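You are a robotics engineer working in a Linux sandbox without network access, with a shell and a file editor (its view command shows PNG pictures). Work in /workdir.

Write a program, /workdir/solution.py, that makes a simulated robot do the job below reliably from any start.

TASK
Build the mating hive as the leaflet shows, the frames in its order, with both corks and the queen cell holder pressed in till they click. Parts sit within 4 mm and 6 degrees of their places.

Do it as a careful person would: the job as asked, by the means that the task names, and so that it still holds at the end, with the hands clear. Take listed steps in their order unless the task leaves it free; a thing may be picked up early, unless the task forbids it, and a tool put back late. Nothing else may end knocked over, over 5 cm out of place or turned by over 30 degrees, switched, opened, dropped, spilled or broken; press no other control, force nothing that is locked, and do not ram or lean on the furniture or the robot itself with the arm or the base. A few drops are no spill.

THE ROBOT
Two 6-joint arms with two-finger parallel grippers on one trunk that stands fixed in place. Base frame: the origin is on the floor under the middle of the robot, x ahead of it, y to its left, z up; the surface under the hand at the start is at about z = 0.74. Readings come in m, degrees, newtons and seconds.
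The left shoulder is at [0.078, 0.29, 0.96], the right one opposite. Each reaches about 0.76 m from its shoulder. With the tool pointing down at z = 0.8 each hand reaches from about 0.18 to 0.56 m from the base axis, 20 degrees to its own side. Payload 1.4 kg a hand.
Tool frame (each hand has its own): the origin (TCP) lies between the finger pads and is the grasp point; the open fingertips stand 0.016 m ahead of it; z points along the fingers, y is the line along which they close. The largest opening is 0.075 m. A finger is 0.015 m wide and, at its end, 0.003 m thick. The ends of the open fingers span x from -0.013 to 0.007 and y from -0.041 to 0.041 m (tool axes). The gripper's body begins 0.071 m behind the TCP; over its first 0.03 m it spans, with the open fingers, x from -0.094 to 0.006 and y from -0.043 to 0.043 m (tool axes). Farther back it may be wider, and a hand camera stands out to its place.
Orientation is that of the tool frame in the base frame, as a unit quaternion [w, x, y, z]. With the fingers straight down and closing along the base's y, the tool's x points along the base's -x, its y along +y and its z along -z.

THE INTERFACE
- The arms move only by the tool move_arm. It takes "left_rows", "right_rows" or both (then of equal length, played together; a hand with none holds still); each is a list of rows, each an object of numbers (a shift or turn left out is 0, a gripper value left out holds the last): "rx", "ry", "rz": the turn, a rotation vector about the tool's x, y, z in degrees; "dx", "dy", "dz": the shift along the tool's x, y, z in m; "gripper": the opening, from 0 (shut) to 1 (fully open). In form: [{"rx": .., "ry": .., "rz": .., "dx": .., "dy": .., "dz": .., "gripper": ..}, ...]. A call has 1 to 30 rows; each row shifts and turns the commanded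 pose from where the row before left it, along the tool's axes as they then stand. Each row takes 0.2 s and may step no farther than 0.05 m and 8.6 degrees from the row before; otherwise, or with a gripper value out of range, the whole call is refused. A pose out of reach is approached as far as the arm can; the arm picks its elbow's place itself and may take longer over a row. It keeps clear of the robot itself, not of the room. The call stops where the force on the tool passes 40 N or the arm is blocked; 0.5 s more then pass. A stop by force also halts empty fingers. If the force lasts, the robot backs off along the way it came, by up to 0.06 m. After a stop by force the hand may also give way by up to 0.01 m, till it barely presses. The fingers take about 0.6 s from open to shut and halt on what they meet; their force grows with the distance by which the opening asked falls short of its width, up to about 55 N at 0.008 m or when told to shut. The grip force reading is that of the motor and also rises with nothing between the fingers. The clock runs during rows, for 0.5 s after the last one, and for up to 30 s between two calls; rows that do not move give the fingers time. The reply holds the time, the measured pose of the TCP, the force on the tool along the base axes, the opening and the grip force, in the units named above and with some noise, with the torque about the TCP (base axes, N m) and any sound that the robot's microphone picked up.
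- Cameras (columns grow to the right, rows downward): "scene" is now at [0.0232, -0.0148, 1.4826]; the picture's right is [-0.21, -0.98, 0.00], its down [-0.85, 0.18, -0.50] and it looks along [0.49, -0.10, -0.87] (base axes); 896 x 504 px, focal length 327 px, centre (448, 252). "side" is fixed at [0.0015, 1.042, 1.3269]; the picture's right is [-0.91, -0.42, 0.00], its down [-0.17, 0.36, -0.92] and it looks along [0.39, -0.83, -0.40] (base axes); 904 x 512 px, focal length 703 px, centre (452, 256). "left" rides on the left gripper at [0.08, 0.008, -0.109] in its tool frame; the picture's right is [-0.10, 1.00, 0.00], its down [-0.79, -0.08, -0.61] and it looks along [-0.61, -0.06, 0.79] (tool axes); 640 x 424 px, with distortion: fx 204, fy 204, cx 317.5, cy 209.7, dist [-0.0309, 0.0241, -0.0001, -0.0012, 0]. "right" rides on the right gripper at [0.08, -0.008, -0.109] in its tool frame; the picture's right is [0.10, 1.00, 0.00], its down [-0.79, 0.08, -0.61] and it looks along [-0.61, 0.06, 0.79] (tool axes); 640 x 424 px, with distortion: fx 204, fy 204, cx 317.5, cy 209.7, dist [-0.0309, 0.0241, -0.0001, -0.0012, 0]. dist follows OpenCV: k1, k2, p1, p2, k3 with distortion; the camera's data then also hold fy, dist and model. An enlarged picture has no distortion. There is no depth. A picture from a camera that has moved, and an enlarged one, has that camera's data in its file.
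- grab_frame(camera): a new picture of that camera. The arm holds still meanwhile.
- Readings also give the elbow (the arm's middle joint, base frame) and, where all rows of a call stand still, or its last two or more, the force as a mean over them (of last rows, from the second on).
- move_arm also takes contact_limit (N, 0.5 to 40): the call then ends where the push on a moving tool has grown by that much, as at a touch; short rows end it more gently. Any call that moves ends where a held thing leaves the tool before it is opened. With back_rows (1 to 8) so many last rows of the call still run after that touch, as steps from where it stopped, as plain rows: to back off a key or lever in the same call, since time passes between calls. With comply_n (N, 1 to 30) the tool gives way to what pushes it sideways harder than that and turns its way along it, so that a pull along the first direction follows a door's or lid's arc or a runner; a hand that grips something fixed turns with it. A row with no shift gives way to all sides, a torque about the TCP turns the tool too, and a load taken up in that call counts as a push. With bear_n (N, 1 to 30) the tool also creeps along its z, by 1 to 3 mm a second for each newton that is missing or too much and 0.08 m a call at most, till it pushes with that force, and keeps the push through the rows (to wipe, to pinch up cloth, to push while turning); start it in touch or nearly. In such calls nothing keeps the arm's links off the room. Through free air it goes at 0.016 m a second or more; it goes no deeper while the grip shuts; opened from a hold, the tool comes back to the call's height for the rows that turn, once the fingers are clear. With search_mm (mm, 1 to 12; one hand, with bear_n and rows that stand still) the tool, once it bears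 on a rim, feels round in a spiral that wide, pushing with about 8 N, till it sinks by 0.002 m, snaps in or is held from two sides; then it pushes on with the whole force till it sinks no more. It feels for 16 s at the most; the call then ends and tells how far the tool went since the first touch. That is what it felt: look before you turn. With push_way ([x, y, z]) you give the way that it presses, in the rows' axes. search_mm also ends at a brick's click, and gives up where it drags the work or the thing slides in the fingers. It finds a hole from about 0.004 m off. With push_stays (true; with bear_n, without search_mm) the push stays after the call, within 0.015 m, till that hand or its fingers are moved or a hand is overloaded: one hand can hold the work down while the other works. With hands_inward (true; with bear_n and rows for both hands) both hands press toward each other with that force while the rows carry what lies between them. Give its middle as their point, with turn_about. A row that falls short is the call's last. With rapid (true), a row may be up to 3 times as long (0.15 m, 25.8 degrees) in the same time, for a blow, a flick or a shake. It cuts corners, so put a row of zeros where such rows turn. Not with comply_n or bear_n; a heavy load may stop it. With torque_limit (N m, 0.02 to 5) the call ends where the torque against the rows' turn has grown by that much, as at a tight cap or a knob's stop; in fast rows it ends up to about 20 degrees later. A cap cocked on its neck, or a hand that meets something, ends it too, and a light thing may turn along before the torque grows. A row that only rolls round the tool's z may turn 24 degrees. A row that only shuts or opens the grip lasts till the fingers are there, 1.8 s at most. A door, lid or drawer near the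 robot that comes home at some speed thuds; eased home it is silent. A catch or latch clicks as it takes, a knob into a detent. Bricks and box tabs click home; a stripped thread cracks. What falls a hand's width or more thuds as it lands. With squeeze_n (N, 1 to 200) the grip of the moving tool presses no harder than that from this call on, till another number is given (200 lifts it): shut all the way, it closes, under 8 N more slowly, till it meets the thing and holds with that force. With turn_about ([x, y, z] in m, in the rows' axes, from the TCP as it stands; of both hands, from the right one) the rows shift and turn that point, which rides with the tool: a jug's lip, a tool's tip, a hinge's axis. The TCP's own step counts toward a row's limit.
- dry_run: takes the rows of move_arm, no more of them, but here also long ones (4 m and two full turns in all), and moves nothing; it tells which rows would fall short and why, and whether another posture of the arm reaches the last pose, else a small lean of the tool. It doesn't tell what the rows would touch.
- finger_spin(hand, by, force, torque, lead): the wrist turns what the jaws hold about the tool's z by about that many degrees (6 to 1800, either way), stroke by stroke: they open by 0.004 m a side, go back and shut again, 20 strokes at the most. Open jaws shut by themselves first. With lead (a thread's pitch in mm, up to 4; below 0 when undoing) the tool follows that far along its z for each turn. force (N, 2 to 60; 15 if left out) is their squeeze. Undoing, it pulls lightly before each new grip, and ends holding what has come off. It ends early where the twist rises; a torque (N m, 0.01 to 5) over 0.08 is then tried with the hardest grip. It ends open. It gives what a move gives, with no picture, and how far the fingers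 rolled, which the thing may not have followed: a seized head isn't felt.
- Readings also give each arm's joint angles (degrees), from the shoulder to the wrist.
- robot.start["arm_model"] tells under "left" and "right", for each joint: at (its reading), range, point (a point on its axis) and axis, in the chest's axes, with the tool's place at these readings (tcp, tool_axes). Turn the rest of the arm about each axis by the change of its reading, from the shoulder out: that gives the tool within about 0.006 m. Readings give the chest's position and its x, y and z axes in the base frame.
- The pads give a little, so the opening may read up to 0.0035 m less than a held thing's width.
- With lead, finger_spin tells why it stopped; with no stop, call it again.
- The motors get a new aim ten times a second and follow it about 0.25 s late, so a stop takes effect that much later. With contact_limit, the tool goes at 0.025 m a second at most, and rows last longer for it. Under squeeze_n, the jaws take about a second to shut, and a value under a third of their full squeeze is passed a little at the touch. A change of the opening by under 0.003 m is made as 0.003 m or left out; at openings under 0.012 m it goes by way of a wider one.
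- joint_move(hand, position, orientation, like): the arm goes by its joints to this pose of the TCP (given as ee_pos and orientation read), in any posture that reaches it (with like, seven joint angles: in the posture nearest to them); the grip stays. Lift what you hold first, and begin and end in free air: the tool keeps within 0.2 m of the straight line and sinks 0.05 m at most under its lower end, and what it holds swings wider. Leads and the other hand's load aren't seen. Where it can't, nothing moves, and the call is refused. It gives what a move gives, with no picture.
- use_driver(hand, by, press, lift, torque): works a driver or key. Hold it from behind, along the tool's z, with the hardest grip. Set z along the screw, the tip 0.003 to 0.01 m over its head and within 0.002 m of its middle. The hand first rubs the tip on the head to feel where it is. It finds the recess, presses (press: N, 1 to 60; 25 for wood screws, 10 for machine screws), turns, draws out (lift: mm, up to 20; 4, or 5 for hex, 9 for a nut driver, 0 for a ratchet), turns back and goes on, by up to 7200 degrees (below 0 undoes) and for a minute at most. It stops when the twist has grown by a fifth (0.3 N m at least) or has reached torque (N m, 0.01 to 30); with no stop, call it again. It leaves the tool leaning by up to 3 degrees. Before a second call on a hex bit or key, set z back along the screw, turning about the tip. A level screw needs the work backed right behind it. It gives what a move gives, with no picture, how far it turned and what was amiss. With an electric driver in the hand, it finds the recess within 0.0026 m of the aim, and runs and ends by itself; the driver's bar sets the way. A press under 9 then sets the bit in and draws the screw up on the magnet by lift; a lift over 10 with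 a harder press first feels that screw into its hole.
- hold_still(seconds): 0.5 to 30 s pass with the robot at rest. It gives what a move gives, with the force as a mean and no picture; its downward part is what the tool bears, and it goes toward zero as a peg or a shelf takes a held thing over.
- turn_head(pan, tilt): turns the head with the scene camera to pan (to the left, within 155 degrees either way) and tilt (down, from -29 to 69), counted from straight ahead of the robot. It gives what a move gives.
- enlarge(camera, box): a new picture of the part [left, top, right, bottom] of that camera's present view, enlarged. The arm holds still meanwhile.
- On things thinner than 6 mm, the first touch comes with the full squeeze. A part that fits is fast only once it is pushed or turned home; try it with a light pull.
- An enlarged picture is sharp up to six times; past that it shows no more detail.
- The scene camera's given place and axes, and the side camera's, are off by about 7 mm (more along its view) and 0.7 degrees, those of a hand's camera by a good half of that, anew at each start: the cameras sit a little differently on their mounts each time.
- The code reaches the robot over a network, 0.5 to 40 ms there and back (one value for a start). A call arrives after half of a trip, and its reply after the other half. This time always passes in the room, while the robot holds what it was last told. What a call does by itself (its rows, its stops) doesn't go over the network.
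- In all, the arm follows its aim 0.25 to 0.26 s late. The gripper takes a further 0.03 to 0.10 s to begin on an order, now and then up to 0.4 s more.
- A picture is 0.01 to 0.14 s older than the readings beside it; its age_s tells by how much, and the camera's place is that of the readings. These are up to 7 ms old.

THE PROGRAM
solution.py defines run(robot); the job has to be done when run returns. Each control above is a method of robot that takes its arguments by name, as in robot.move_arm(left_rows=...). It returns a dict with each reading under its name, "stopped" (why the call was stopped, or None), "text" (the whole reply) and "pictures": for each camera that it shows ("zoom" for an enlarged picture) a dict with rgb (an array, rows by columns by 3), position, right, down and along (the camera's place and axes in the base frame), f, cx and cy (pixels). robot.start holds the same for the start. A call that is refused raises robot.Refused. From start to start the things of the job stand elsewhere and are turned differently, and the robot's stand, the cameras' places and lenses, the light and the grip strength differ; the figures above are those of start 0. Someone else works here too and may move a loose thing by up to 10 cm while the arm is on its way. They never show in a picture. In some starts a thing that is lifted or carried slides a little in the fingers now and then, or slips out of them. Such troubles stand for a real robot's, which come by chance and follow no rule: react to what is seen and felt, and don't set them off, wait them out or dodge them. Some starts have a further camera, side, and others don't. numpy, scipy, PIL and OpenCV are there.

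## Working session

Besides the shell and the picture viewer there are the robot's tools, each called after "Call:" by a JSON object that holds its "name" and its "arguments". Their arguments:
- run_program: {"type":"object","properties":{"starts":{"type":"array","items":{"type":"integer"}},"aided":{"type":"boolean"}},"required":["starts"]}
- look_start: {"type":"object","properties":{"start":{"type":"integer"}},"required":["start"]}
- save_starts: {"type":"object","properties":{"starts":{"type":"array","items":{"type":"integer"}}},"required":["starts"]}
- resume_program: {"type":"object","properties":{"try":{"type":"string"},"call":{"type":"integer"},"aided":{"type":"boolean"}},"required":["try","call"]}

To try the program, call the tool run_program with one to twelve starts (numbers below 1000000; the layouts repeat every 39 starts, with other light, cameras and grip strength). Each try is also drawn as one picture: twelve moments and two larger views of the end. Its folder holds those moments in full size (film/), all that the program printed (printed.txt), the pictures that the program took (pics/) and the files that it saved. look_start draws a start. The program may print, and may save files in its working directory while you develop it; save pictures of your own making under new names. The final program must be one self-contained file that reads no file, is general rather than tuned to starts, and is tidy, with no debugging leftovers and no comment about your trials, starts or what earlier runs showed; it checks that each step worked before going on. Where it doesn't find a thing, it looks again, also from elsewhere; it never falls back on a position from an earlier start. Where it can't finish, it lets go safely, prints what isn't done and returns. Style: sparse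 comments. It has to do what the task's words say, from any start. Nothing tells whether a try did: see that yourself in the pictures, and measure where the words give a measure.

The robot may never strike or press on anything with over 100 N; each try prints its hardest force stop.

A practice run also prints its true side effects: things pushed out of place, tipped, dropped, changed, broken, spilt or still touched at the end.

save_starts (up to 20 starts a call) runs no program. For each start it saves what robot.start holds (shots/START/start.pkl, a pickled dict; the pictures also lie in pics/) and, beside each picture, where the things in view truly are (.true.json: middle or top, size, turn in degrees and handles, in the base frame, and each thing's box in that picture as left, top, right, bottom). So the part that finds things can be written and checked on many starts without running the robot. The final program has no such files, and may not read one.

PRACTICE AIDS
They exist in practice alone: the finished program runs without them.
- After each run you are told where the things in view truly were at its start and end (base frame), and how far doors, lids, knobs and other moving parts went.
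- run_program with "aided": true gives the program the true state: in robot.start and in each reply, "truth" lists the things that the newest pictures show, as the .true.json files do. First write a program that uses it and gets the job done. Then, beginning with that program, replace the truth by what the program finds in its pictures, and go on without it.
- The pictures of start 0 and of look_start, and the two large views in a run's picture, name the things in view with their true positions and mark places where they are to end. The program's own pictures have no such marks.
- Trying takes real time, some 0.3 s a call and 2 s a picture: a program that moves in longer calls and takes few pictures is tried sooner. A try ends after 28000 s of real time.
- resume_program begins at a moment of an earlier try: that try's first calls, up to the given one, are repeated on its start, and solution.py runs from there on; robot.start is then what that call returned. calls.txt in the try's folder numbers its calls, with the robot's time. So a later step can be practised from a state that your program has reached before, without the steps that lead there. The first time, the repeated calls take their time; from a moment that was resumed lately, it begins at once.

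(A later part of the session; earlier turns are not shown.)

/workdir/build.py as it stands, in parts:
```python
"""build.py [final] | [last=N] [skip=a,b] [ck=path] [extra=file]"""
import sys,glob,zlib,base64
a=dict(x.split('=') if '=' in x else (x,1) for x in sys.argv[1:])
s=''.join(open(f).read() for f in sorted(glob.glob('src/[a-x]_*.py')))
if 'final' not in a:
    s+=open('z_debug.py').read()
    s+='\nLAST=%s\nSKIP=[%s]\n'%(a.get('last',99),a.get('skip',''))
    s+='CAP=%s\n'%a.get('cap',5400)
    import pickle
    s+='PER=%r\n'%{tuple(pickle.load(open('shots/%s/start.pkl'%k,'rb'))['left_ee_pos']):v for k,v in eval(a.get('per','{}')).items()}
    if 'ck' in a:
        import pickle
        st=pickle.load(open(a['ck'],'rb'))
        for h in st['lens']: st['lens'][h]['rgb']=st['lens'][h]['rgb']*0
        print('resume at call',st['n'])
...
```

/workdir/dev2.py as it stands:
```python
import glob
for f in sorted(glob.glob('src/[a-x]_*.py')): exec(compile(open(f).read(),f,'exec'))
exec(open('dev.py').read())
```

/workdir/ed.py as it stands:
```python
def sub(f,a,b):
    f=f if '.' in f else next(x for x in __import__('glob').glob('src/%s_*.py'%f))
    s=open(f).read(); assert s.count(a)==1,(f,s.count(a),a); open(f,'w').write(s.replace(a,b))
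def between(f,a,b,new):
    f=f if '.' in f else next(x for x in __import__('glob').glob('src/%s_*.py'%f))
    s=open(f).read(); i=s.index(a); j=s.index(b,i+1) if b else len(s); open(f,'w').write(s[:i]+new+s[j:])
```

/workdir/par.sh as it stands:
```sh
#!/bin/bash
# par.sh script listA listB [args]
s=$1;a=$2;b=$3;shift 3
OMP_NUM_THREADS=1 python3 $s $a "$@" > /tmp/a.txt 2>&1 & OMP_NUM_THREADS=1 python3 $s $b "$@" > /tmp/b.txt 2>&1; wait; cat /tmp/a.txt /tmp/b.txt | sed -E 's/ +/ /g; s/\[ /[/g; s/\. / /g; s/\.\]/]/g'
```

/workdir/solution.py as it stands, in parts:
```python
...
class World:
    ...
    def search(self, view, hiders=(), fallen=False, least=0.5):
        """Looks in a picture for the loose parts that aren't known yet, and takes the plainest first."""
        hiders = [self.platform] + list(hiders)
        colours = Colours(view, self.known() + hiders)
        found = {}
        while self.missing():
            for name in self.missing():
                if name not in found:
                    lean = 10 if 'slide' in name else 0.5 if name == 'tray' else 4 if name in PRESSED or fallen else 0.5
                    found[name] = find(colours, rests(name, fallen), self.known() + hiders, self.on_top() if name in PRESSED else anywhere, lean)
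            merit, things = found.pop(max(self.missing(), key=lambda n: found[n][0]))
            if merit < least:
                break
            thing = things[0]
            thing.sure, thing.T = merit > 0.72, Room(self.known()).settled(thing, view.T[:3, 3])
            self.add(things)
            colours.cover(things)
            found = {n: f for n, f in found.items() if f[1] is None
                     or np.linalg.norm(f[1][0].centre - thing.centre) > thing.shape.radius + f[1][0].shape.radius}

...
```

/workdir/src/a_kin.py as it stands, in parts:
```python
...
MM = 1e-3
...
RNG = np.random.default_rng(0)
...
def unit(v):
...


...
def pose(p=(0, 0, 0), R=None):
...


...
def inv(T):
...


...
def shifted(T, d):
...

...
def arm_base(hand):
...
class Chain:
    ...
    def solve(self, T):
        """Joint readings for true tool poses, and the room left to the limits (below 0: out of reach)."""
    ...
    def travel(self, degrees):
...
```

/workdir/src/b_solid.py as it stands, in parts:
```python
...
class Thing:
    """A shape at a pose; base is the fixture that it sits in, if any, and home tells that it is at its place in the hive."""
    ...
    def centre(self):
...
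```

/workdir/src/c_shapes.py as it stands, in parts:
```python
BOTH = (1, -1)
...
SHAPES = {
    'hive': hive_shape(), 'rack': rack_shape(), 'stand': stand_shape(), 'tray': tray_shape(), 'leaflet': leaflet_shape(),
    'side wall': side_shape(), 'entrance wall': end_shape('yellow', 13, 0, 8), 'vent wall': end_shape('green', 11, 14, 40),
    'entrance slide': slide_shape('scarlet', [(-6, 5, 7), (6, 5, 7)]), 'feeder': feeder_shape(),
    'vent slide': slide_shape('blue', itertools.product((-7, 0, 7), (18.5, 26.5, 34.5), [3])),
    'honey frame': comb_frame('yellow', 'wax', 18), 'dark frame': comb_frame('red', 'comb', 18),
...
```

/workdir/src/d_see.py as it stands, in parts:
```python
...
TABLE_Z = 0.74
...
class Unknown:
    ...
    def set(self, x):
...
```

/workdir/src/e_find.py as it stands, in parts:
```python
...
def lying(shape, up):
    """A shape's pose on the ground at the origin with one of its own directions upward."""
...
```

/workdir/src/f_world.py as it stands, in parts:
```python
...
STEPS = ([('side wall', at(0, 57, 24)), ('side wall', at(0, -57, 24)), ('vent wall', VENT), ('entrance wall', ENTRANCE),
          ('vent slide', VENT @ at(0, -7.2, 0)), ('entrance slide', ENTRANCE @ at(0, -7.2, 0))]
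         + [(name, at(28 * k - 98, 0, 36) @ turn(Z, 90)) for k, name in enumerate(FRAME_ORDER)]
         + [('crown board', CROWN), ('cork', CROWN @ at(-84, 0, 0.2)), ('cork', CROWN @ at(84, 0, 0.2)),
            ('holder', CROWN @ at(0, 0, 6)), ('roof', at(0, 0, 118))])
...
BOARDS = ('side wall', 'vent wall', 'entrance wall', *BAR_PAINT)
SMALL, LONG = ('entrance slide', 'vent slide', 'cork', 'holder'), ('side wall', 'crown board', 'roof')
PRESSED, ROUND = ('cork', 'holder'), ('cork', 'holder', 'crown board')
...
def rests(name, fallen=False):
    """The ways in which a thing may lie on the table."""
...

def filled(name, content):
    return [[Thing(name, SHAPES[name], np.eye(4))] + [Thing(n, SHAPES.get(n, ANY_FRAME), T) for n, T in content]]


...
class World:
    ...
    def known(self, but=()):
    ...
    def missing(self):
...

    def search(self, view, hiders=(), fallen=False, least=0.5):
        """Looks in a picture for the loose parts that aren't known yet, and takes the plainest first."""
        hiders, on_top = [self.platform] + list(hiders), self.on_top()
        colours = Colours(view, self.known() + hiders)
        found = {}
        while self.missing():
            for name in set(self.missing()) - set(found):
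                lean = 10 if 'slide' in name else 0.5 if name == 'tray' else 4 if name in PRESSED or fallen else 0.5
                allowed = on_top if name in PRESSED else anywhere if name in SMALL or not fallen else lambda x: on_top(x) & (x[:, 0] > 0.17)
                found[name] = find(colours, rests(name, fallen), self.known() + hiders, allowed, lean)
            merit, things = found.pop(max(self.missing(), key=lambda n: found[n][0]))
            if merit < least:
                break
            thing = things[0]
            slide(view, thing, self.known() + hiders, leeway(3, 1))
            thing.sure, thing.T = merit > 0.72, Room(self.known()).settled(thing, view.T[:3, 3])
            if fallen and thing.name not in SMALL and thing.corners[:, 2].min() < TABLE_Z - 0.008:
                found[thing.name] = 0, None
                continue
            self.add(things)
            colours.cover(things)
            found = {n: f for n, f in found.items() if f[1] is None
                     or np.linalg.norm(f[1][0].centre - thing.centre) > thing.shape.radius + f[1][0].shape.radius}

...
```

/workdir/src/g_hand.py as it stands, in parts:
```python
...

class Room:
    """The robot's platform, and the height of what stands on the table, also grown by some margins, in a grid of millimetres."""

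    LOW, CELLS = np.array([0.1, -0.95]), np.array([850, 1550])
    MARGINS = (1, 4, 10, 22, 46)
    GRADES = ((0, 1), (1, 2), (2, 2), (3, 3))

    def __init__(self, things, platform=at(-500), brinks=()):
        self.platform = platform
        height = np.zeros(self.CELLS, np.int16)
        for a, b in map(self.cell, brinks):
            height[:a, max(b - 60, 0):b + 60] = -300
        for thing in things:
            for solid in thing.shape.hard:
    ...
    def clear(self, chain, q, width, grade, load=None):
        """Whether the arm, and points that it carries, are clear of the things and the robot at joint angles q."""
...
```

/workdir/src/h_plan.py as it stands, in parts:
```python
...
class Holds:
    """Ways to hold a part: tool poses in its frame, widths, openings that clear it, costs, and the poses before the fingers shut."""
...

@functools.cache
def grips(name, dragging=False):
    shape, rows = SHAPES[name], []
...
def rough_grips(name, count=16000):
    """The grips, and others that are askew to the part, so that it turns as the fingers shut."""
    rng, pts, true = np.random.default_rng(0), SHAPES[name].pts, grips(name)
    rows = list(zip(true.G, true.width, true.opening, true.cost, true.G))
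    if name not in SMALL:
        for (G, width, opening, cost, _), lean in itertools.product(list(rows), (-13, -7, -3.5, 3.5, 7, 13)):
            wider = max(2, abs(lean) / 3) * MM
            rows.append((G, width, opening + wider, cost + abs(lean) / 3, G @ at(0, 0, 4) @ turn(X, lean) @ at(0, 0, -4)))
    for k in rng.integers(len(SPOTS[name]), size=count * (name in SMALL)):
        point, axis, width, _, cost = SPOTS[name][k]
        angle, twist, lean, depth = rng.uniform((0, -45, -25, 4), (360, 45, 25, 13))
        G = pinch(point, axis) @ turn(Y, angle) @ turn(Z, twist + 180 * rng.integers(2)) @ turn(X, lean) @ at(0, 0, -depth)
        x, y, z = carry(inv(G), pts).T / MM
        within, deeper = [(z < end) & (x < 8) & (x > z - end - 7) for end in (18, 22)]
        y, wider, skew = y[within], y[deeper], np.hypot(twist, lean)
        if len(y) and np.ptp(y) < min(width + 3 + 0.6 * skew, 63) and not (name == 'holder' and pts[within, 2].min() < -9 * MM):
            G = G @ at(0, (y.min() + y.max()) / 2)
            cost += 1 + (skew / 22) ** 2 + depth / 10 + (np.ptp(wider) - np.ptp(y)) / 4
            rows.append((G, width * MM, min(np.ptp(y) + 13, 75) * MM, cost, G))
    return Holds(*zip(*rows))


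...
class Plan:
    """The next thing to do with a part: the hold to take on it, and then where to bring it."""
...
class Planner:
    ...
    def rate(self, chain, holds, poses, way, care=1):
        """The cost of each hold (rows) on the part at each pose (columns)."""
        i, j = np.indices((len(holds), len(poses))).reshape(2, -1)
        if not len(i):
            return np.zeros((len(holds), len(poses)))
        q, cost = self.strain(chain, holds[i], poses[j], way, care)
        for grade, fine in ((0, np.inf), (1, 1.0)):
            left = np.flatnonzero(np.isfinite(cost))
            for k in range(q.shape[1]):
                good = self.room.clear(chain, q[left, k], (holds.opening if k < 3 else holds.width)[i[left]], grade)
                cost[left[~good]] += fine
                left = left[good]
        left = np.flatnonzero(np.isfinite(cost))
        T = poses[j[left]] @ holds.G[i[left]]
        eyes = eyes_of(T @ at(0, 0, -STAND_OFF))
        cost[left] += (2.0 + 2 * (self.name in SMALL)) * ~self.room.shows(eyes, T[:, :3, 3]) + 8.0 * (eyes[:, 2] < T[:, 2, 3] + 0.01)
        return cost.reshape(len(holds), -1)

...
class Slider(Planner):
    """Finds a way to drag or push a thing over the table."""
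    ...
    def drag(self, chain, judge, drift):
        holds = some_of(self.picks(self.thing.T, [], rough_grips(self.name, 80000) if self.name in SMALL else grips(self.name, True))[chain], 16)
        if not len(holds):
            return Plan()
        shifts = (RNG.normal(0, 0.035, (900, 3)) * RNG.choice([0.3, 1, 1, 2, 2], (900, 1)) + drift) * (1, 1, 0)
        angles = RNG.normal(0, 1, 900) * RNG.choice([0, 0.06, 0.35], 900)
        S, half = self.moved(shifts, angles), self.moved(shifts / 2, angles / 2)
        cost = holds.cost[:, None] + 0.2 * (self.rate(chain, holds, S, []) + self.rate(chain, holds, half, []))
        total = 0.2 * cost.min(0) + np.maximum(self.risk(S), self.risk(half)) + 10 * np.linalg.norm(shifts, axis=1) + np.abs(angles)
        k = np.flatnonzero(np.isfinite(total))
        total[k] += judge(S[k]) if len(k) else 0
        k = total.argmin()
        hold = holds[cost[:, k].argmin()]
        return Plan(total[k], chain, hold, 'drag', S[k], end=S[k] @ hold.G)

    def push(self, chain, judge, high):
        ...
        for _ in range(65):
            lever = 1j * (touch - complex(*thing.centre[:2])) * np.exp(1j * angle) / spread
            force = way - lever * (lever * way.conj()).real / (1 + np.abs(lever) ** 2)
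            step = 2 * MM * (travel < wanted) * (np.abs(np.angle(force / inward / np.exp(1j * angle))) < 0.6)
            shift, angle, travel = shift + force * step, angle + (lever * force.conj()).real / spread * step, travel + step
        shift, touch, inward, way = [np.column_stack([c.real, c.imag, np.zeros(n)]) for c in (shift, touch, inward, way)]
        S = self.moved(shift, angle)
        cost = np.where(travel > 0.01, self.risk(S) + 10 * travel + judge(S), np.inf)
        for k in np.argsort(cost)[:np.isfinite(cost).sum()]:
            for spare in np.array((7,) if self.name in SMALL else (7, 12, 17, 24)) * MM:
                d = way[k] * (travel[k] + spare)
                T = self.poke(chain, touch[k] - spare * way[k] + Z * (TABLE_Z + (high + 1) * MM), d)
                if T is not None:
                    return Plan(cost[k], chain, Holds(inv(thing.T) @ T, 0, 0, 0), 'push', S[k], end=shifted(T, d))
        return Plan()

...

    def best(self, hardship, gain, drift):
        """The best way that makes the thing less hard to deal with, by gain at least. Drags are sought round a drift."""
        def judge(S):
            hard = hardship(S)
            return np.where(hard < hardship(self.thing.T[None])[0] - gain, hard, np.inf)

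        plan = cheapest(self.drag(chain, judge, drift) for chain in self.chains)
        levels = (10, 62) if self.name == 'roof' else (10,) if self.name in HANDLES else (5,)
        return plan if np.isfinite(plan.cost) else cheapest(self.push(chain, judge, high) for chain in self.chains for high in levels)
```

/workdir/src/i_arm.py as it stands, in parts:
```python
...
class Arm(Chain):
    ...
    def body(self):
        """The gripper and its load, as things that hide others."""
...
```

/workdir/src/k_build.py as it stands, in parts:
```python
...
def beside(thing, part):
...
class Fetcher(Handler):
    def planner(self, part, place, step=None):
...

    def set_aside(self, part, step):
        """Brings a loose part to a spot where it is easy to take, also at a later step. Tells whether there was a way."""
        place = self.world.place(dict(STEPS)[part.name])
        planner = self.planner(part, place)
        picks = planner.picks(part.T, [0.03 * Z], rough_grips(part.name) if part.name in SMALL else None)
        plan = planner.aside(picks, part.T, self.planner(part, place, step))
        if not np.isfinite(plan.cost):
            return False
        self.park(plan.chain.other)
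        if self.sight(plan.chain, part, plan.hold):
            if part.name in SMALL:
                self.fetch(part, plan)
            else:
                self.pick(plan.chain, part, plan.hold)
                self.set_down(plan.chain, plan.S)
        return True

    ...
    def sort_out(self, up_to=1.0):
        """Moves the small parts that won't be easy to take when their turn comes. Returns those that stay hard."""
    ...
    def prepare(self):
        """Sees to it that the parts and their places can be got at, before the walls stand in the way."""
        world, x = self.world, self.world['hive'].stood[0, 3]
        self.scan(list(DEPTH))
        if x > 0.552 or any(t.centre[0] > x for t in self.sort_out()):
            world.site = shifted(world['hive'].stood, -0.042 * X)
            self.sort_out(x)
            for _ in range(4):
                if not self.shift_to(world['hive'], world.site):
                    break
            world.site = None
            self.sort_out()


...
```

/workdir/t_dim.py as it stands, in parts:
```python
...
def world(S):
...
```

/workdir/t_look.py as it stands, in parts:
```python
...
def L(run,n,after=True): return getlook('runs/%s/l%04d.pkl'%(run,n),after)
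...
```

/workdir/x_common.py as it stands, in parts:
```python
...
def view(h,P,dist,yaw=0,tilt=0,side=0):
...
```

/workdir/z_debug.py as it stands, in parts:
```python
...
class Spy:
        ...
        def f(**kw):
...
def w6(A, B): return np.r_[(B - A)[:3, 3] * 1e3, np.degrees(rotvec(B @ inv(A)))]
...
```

```bash
cd /workdir; cat > /tmp/p3.py <<'E'
exec(open('ed.py').read())
sub('g',"GRADES = ((0, 1), (1, 2), (2, 2), (3, 3))","GRADES = ((0, 1), (1, 2), (2, 2), (3, 3), (0, 2))")
sub('g','''class Room:
    """The robot's platform, and the height of what stands on the table, also grown by some margins, in a grid of millimetres."""
''','''class Room:
    """The robot's platform, and the height of what stands on the table, also grown by some margins, in a grid of millimetres.
    A grade of clearance names one margin for the fingertips and the load, and one for the rest of the hand."""
''')
sub('h',"for grade, fine in ((0, np.inf), (1, 1.0)):","for grade, fine in [(0, np.inf), (1, 1.0)] + [(4, 1.0)] * (self.name in SMALL):")
between('h','''        for k in np.argsort(cost)[:np.isfinite(cost).sum()]:
            for spare''','''    def best(self''','''        best, spares = Plan(), np.array((7,) if self.name in SMALL else (7, 12, 17, 24)) * MM
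        for k, (grade, fine), spare in itertools.product(np.argsort(cost), ((4, 0), (0, 4)), spares):
            if cost[k] + fine < best.cost:
                d = way[k] * (travel[k] + spare)
                T = self.poke(chain, touch[k] - spare * way[k] + Z * (TABLE_Z + (high + 1) * MM), d, grade)
                if T is not None:
                    best = Plan(cost[k] + fine, chain, Holds(inv(thing.T) @ T, 0, 0, 0), 'push', S[k], end=shifted(T, d))
        return best

    def poke(self, chain, tip, d, grade):
        """A pose of the shut fingers with their tip at a point, from which they can travel by d."""
        lean = np.cross(unit(tip - arm_base(chain.hand)), Z) * RNG.uniform(-0.3, 1.1, (250, 1)) + RNG.normal(0, 0.3, (250, 3))
        T = np.tile(np.eye(4), (250, 1, 1))
        T[:, :3, :3] = (Rotation.from_rotvec(lean) * Rotation.from_rotvec(np.outer(RNG.uniform(0, 2 * np.pi, 250), Z))).as_matrix() * (-1, 1, -1)
        T[:, :3, 3], back = tip - 0.016 * T[:, :3, 2], -0.01 * unit(d)
        stops = [(0 * d, self.whole, 0), (back, self.whole, 0), (back + 0.04 * Z, self.whole, 1)]
        for shift, room, grade in stops + [(d * share, self.room, grade) for share in np.linspace(1, 0, 7)]:
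            q, spare = chain.solve(pose(shift) @ T)
            T = T[spare > 4][room.clear(chain, q[spare > 4], 0, grade)]
            if not len(T):
                return None
        return T[T[:, 2, 2].argmin()]

''')
sub('k','''        planner = self.planner(part, place)
        picks = planner.picks(part.T, [0.03 * Z], rough_grips(part.name) if part.name in SMALL else None)
''','''        planner = self.planner(part, place)
        picks = planner.picks(part.T, [0.03 * Z], rough_grips(part.name, 80000 if self.cramped(part) else 16000) if part.name in SMALL else None)
''')
sub('k','''    def set_aside(self, part, step):''','''    def cramped(self, part):
        return sum(map(len, self.planner(part, part.T).picks(part.T, [0.03 * Z], rough_grips(part.name, 16000)).values())) < 30

    def set_aside(self, part, step):''')
sub('h','''@functools.cache
def rough_grips(name, count=16000):''','''@functools.cache
def rough_grips(name, many=False):''')
sub('h',"size=count * (name in SMALL)):","size=(80000 if many else 16000) * (name in SMALL)):")
sub('h',"rough_grips(self.name, 80000)","rough_grips(self.name, True)")
sub('k',"rough_grips(part.name, 80000 if self.cramped(part) else 16000) if part.name in SMALL else None)","every)")
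sub('k','''        planner = self.planner(part, place)
        picks = planner.picks(part.T, [0.03 * Z], every)''','''        planner = self.planner(part, place)
        every = grips(part.name) if part.name not in SMALL else rough_grips(part.name, True) if self.cramped(part) else rough_grips(part.name)
        picks = planner.picks(part.T, [0.03 * Z], every)''')
sub('k',"rough_grips(part.name, 16000)","rough_grips(part.name)")
sub('k','''        if x > 0.552 or any(t.centre[0] > x for t in self.sort_out()):''','''        behind = [t for t in world.known() if t.name in SMALL and t.centre[0] > x + 0.09 and beside(world['hive'], t)]
        if x > 0.552 or any(map(self.cramped, behind)) or any(t.centre[0] > x for t in self.sort_out()):''')
sub('f','''def filled(name, content):''','''def propped(name):
    """The ways in which a board may lean on something."""
    return [[Thing(name, SHAPES[name], lying(SHAPES[name], (0, s, slope)))] for s in BOTH for slope in (0.4, 1, 2.5)]


def filled(name, content):''')
sub('f','''                found[name] = find(colours, rests(name, fallen), self.known() + hiders, allowed, lean)
''','''                found[name] = find(colours, rests(name, fallen), self.known() + hiders, allowed, lean)
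                if fallen and name in BOARDS and found[name][0] < 0.85:
                    merit, things = find(colours, propped(name), self.known() + hiders, allowed, 10)
                    found[name] = max(found[name], (merit - 0.12, things), key=lambda f: f[0])
''')
E
python3 /tmp/p3.py; cat > t_e.py <<'E'
exec(open('t_look.py').read())
_f=find
def find(c,g,*a,**k):
    t0=time.time();r=_f(c,g,*a,**k);print('  ',len(g),'%.2f'%r[0],r[1] and ((r[1][0].centre*1e3).round(),r[1][0].T[2,:3].round(2)),'%.0fs'%(time.time()-t0));return r
for n in map(int,sys.argv[1].split(',')):
    b,arm,v,d=L('023_start57',n);w=b.world;print(n,w.missing())
    w.search(v,arm.body(),fallen=True,least=0.65);print(w.missing())
E
./par.sh t_e.py 285,288,291 294,309,311
```

```text
285 ['side wall']
 3 0.86 (array([172., -151., 790]), array([-0.01, -0.03, 1 ])) 2s
[]
288 ['side wall']
 3 0.44 (array([199., 488., 748]), array([-0.06, -1 , 0 ])) 3s
 6 0.57 (array([161., 453., 784]), array([-0.05, 0.14, 0.99])) 7s
['side wall']
291 ['side wall']
 3 0.59 (array([182., 355., 743]), array([0.01, 1 , -0.1 ])) 3s
 6 0.47 (array([182., 186., 789]), array([-0.21, -0.3 , 0.93])) 6s
['side wall']
294 ['side wall']
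 3 0.77 (array([173., 486., 733]), array([0.08, 1 , 0.01])) 3s
 6 0.63 (array([165., 498., 764]), array([0.01, -0.91, 0.41])) 5s
['side wall']
309 ['side wall']
 3 0.59 (array([180., 216., 742]), array([-0 , -1 , 0.01])) 3s
 6 0.51 (array([177., 212., 774]), array([0.25, 0.68, 0.69])) 5s
['side wall']
311 ['side wall']
 3 0.64 (array([402., 436., 787]), array([-0.12, 0.05, 0.99])) 4s
 6 0.65 (array([167., 482., 764]), array([-0.01, -0.93, 0.36])) 7s
['side wall']
```

```bash
cd /workdir; python3 t_o.py 023_start57 285,288,291,294,309,311 3 0.7
```

```text
(no output)
```

View /tmp/m.jpg

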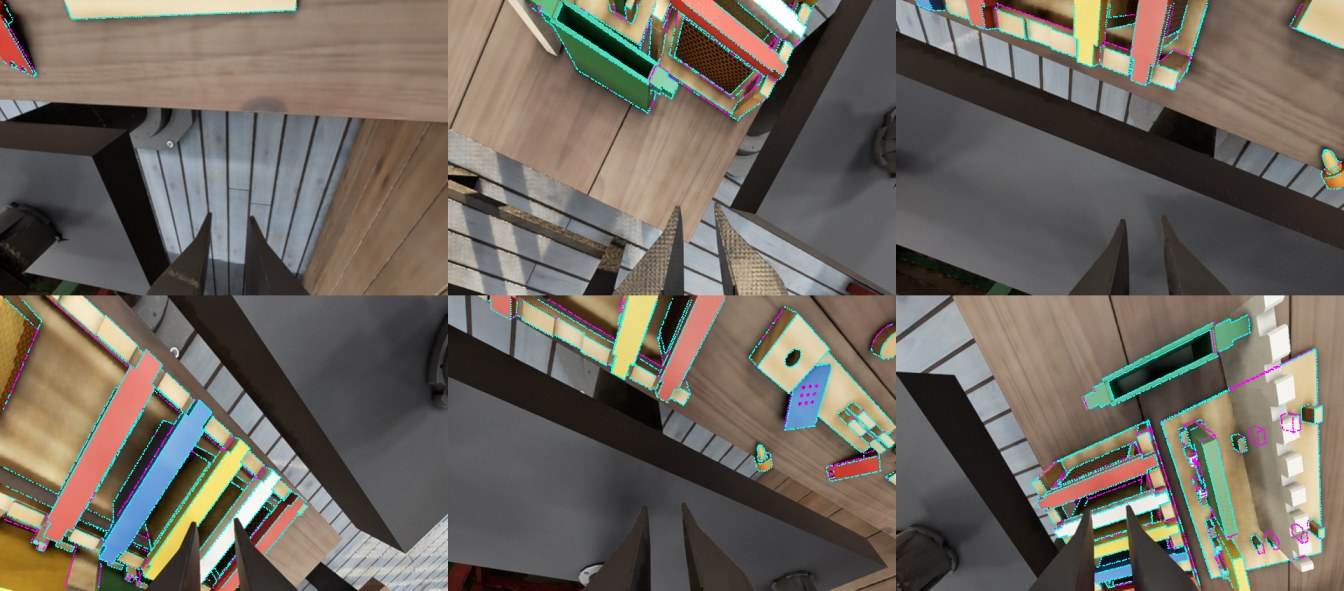

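```bash
cd /workdir; cat > /tmp/p4.py <<'E'
exec(open('ed.py').read())
between('f','''            for name in set(self.missing()) - set(found):''','''            merit, things = found.pop(''','''            for name in set(self.missing()) - set(found):
                found[name] = self.spot(colours, name, self.known() + hiders, fallen)
''')
sub('f',"hiders, on_top = [self.platform] + list(hiders), self.on_top()","hiders = [self.platform] + list(hiders)")
sub('f','''    def search(self, view''','''    def spot(self, colours, name, hiders, fallen):
        """The best fit of a loose part: (merit, things). From close by, little is seen of a big part, and a fit tells less."""
        on_top, big = self.on_top(), name not in SMALL
        lean = 10 if 'slide' in name else 0.5 if name == 'tray' else 4 if name in PRESSED or fallen else 0.5
        allowed = on_top if name in PRESSED else (lambda x: on_top(x) & (x[:, 0] > 0.17)) if big and fallen else anywhere
        merit, things = find(colours, rests(name, fallen), hiders, allowed, lean)
        if fallen and name in BOARDS and merit < 0.85:
            rival, leaning = find(colours, propped(name), hiders, allowed, 10)
            merit, things = (rival - 0.12, leaning) if rival - 0.12 > merit else (merit, things)
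        return merit - 0.2 * (big and colours.view.close), things

    def search(self, view''')
E
python3 /tmp/p4.py; cat > t_e.py <<'E'
exec(open('t_look.py').read())
_f=find
def find(c,g,*a,**k):
    t0=time.time();r=_f(c,g,*a,**k);print('  ',len(g),'%.2f'%r[0],r[1] and ((r[1][0].centre*1e3).round(),r[1][0].T[2,:3].round(2)),'%.0fs'%(time.time()-t0));return r
for a in sys.argv[1].split(','):
    run,n,*nm=a.split(':');b,arm,v,d=L('023_start'+run,int(n));w=b.world
    if nm: t=w.things[d['args'][2]];w.things.remove(t);print('true',t.name,(t.centre*1e3).round())
    print(n,w.missing());c=list(w.things)
    w.search(v,arm.body(),fallen=True,least=0.65);print([(t.name,(t.centre*1e3).round(),t.sure) for t in w.things if t not in c])
E
./par.sh t_e.py 50:328,103:820,57:285 57:99:x,57:119:x,57:138:x,50:302:x
```

```text
328 ['feeder']
 3 1.00 (array([194., 203., 779]), array([0.02, 0.01, 1 ])) 1s
[('feeder', array([194., 203., 781]), np.True_)]
820 ['roof']
 1 0.76 (array([508., -727., 778]), array([-0.02, 0.01, 1 ])) 2s
[]
285 ['side wall']
 3 0.86 (array([172., -151., 790]), array([-0.01, -0.03, 1 ])) 2s
[('side wall', array([172., -151., 790]), np.False_)]
true side wall [569 190 746]
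99 ['side wall']
 3 1.13 (array([568., 190., 747]), array([-0 , 1 , 0.01])) 1s
[('side wall', array([570., 191., 745]), np.True_)]
true side wall [569 191 746]
119 ['side wall']
 3 1.10 (array([569., 191., 746]), array([-0., 1., -0])) 1s
[('side wall', array([569., 190., 745]), np.True_)]
true side wall [561 170 747]
138 ['side wall']
 3 1.19 (array([561., 170., 748]), array([-0., 1., 0])) 1s
[('side wall', array([564., 172., 745]), np.True_)]
true feeder [197 206 780]
302 ['feeder']
 3 0.87 (array([197., 204., 782]), array([0.01, -0.01, 1 ])) 1s
[('feeder', array([197., 205., 781]), np.False_)]
```

```bash
cd /workdir; cat > t_e2.py <<'E'
exec(open('t_look.py').read())
b,arm,v,d=L('023_start57',99,False);w=b.world;p=w.things[d['args'][2]]
pl=b.planner(p,w['hive'].T@STEPS[0][1]);t0=time.time()
P=Slider(b.arms,w,p).best(pl.hardship,1,-0.03*X);print(P.kind,P.cost,w6(p.T,P.S).round(),time.time()-t0)
E
python3 t_e2.py & timeout 500 python3 t_dry.py 12,27 0 -1; wait; timeout 400 ./par.sh t_dry.py 17 2 0 1
```

```text
push 31.06118192237174 [ 4. 89.  0.  0. -0. 23.] 4.5079309940338135
== start 12 [ 0.44 -0.14]
prepare        FETCH vent slide [ 200. -226.]->[529. 390.] L(0,1,63)x set down 13.1 h6.0 > FETCH entrance slide [335. -98.]->[544. -55.] R(0,-3,51)x set down 6.8 h0.9 > drag > SHOVE hive [ 440. -137.] [-43.   0.] +0deg 59.4>1.1 > None > noshove hive > FETCH holder [589. -44.]->[ 525. -237.] R(3,0,7)y set down 15.4 h0.9 61 3 62s 
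== start 27 [ 0.48 -0.15]
prepare        FETCH entrance slide [ 337. -145.]->[ 249. -250.] R(0,0,54)x set down 1.6 h1.2 > FETCH holder [ 263. -301.]->[ 301. -300.] R(4,0,10)y set down 14.9 h0.7 > drag > SHOVE hive [ 483. -151.] [-43.   0.] +1deg 59.4>2.1 > None > noshove hive 38 2 36s 
== start 17 [0.54 -0.18]
prepare FETCH holder [280 72]->[287 -213] R(5,1,9)y set down 16.6 h2.4 > drag > SHOVE hive [542 -181] [-41 0] -0deg 59.4>1.5 > None > noshove hive > FETCH entrance slide [655 -311]->[321 -342] R(0,0,58)x set down 6.6 h4.6 > FETCH cork [650 -206]->[456 -485] R(0,0,14)y set down 8.6 h0.6 56 3 66s 
== start 2 [0.49 -0.14]
prepare drag > SHOVE hive [492 -142] [-43 1] +0deg 59.4>1.7 > None > noshove hive > FETCH cork [621 -8]->[276 -427] R(-1,-1,15)x set down 10.3 h2.6 29 1 45s 
```

```bash
cd /workdir; python3 build.py cap=4400; python3 -c "import ast;ast.parse(open('solution.py').read())"; wc -l solution.py
```

```text
3044 solution.py
```

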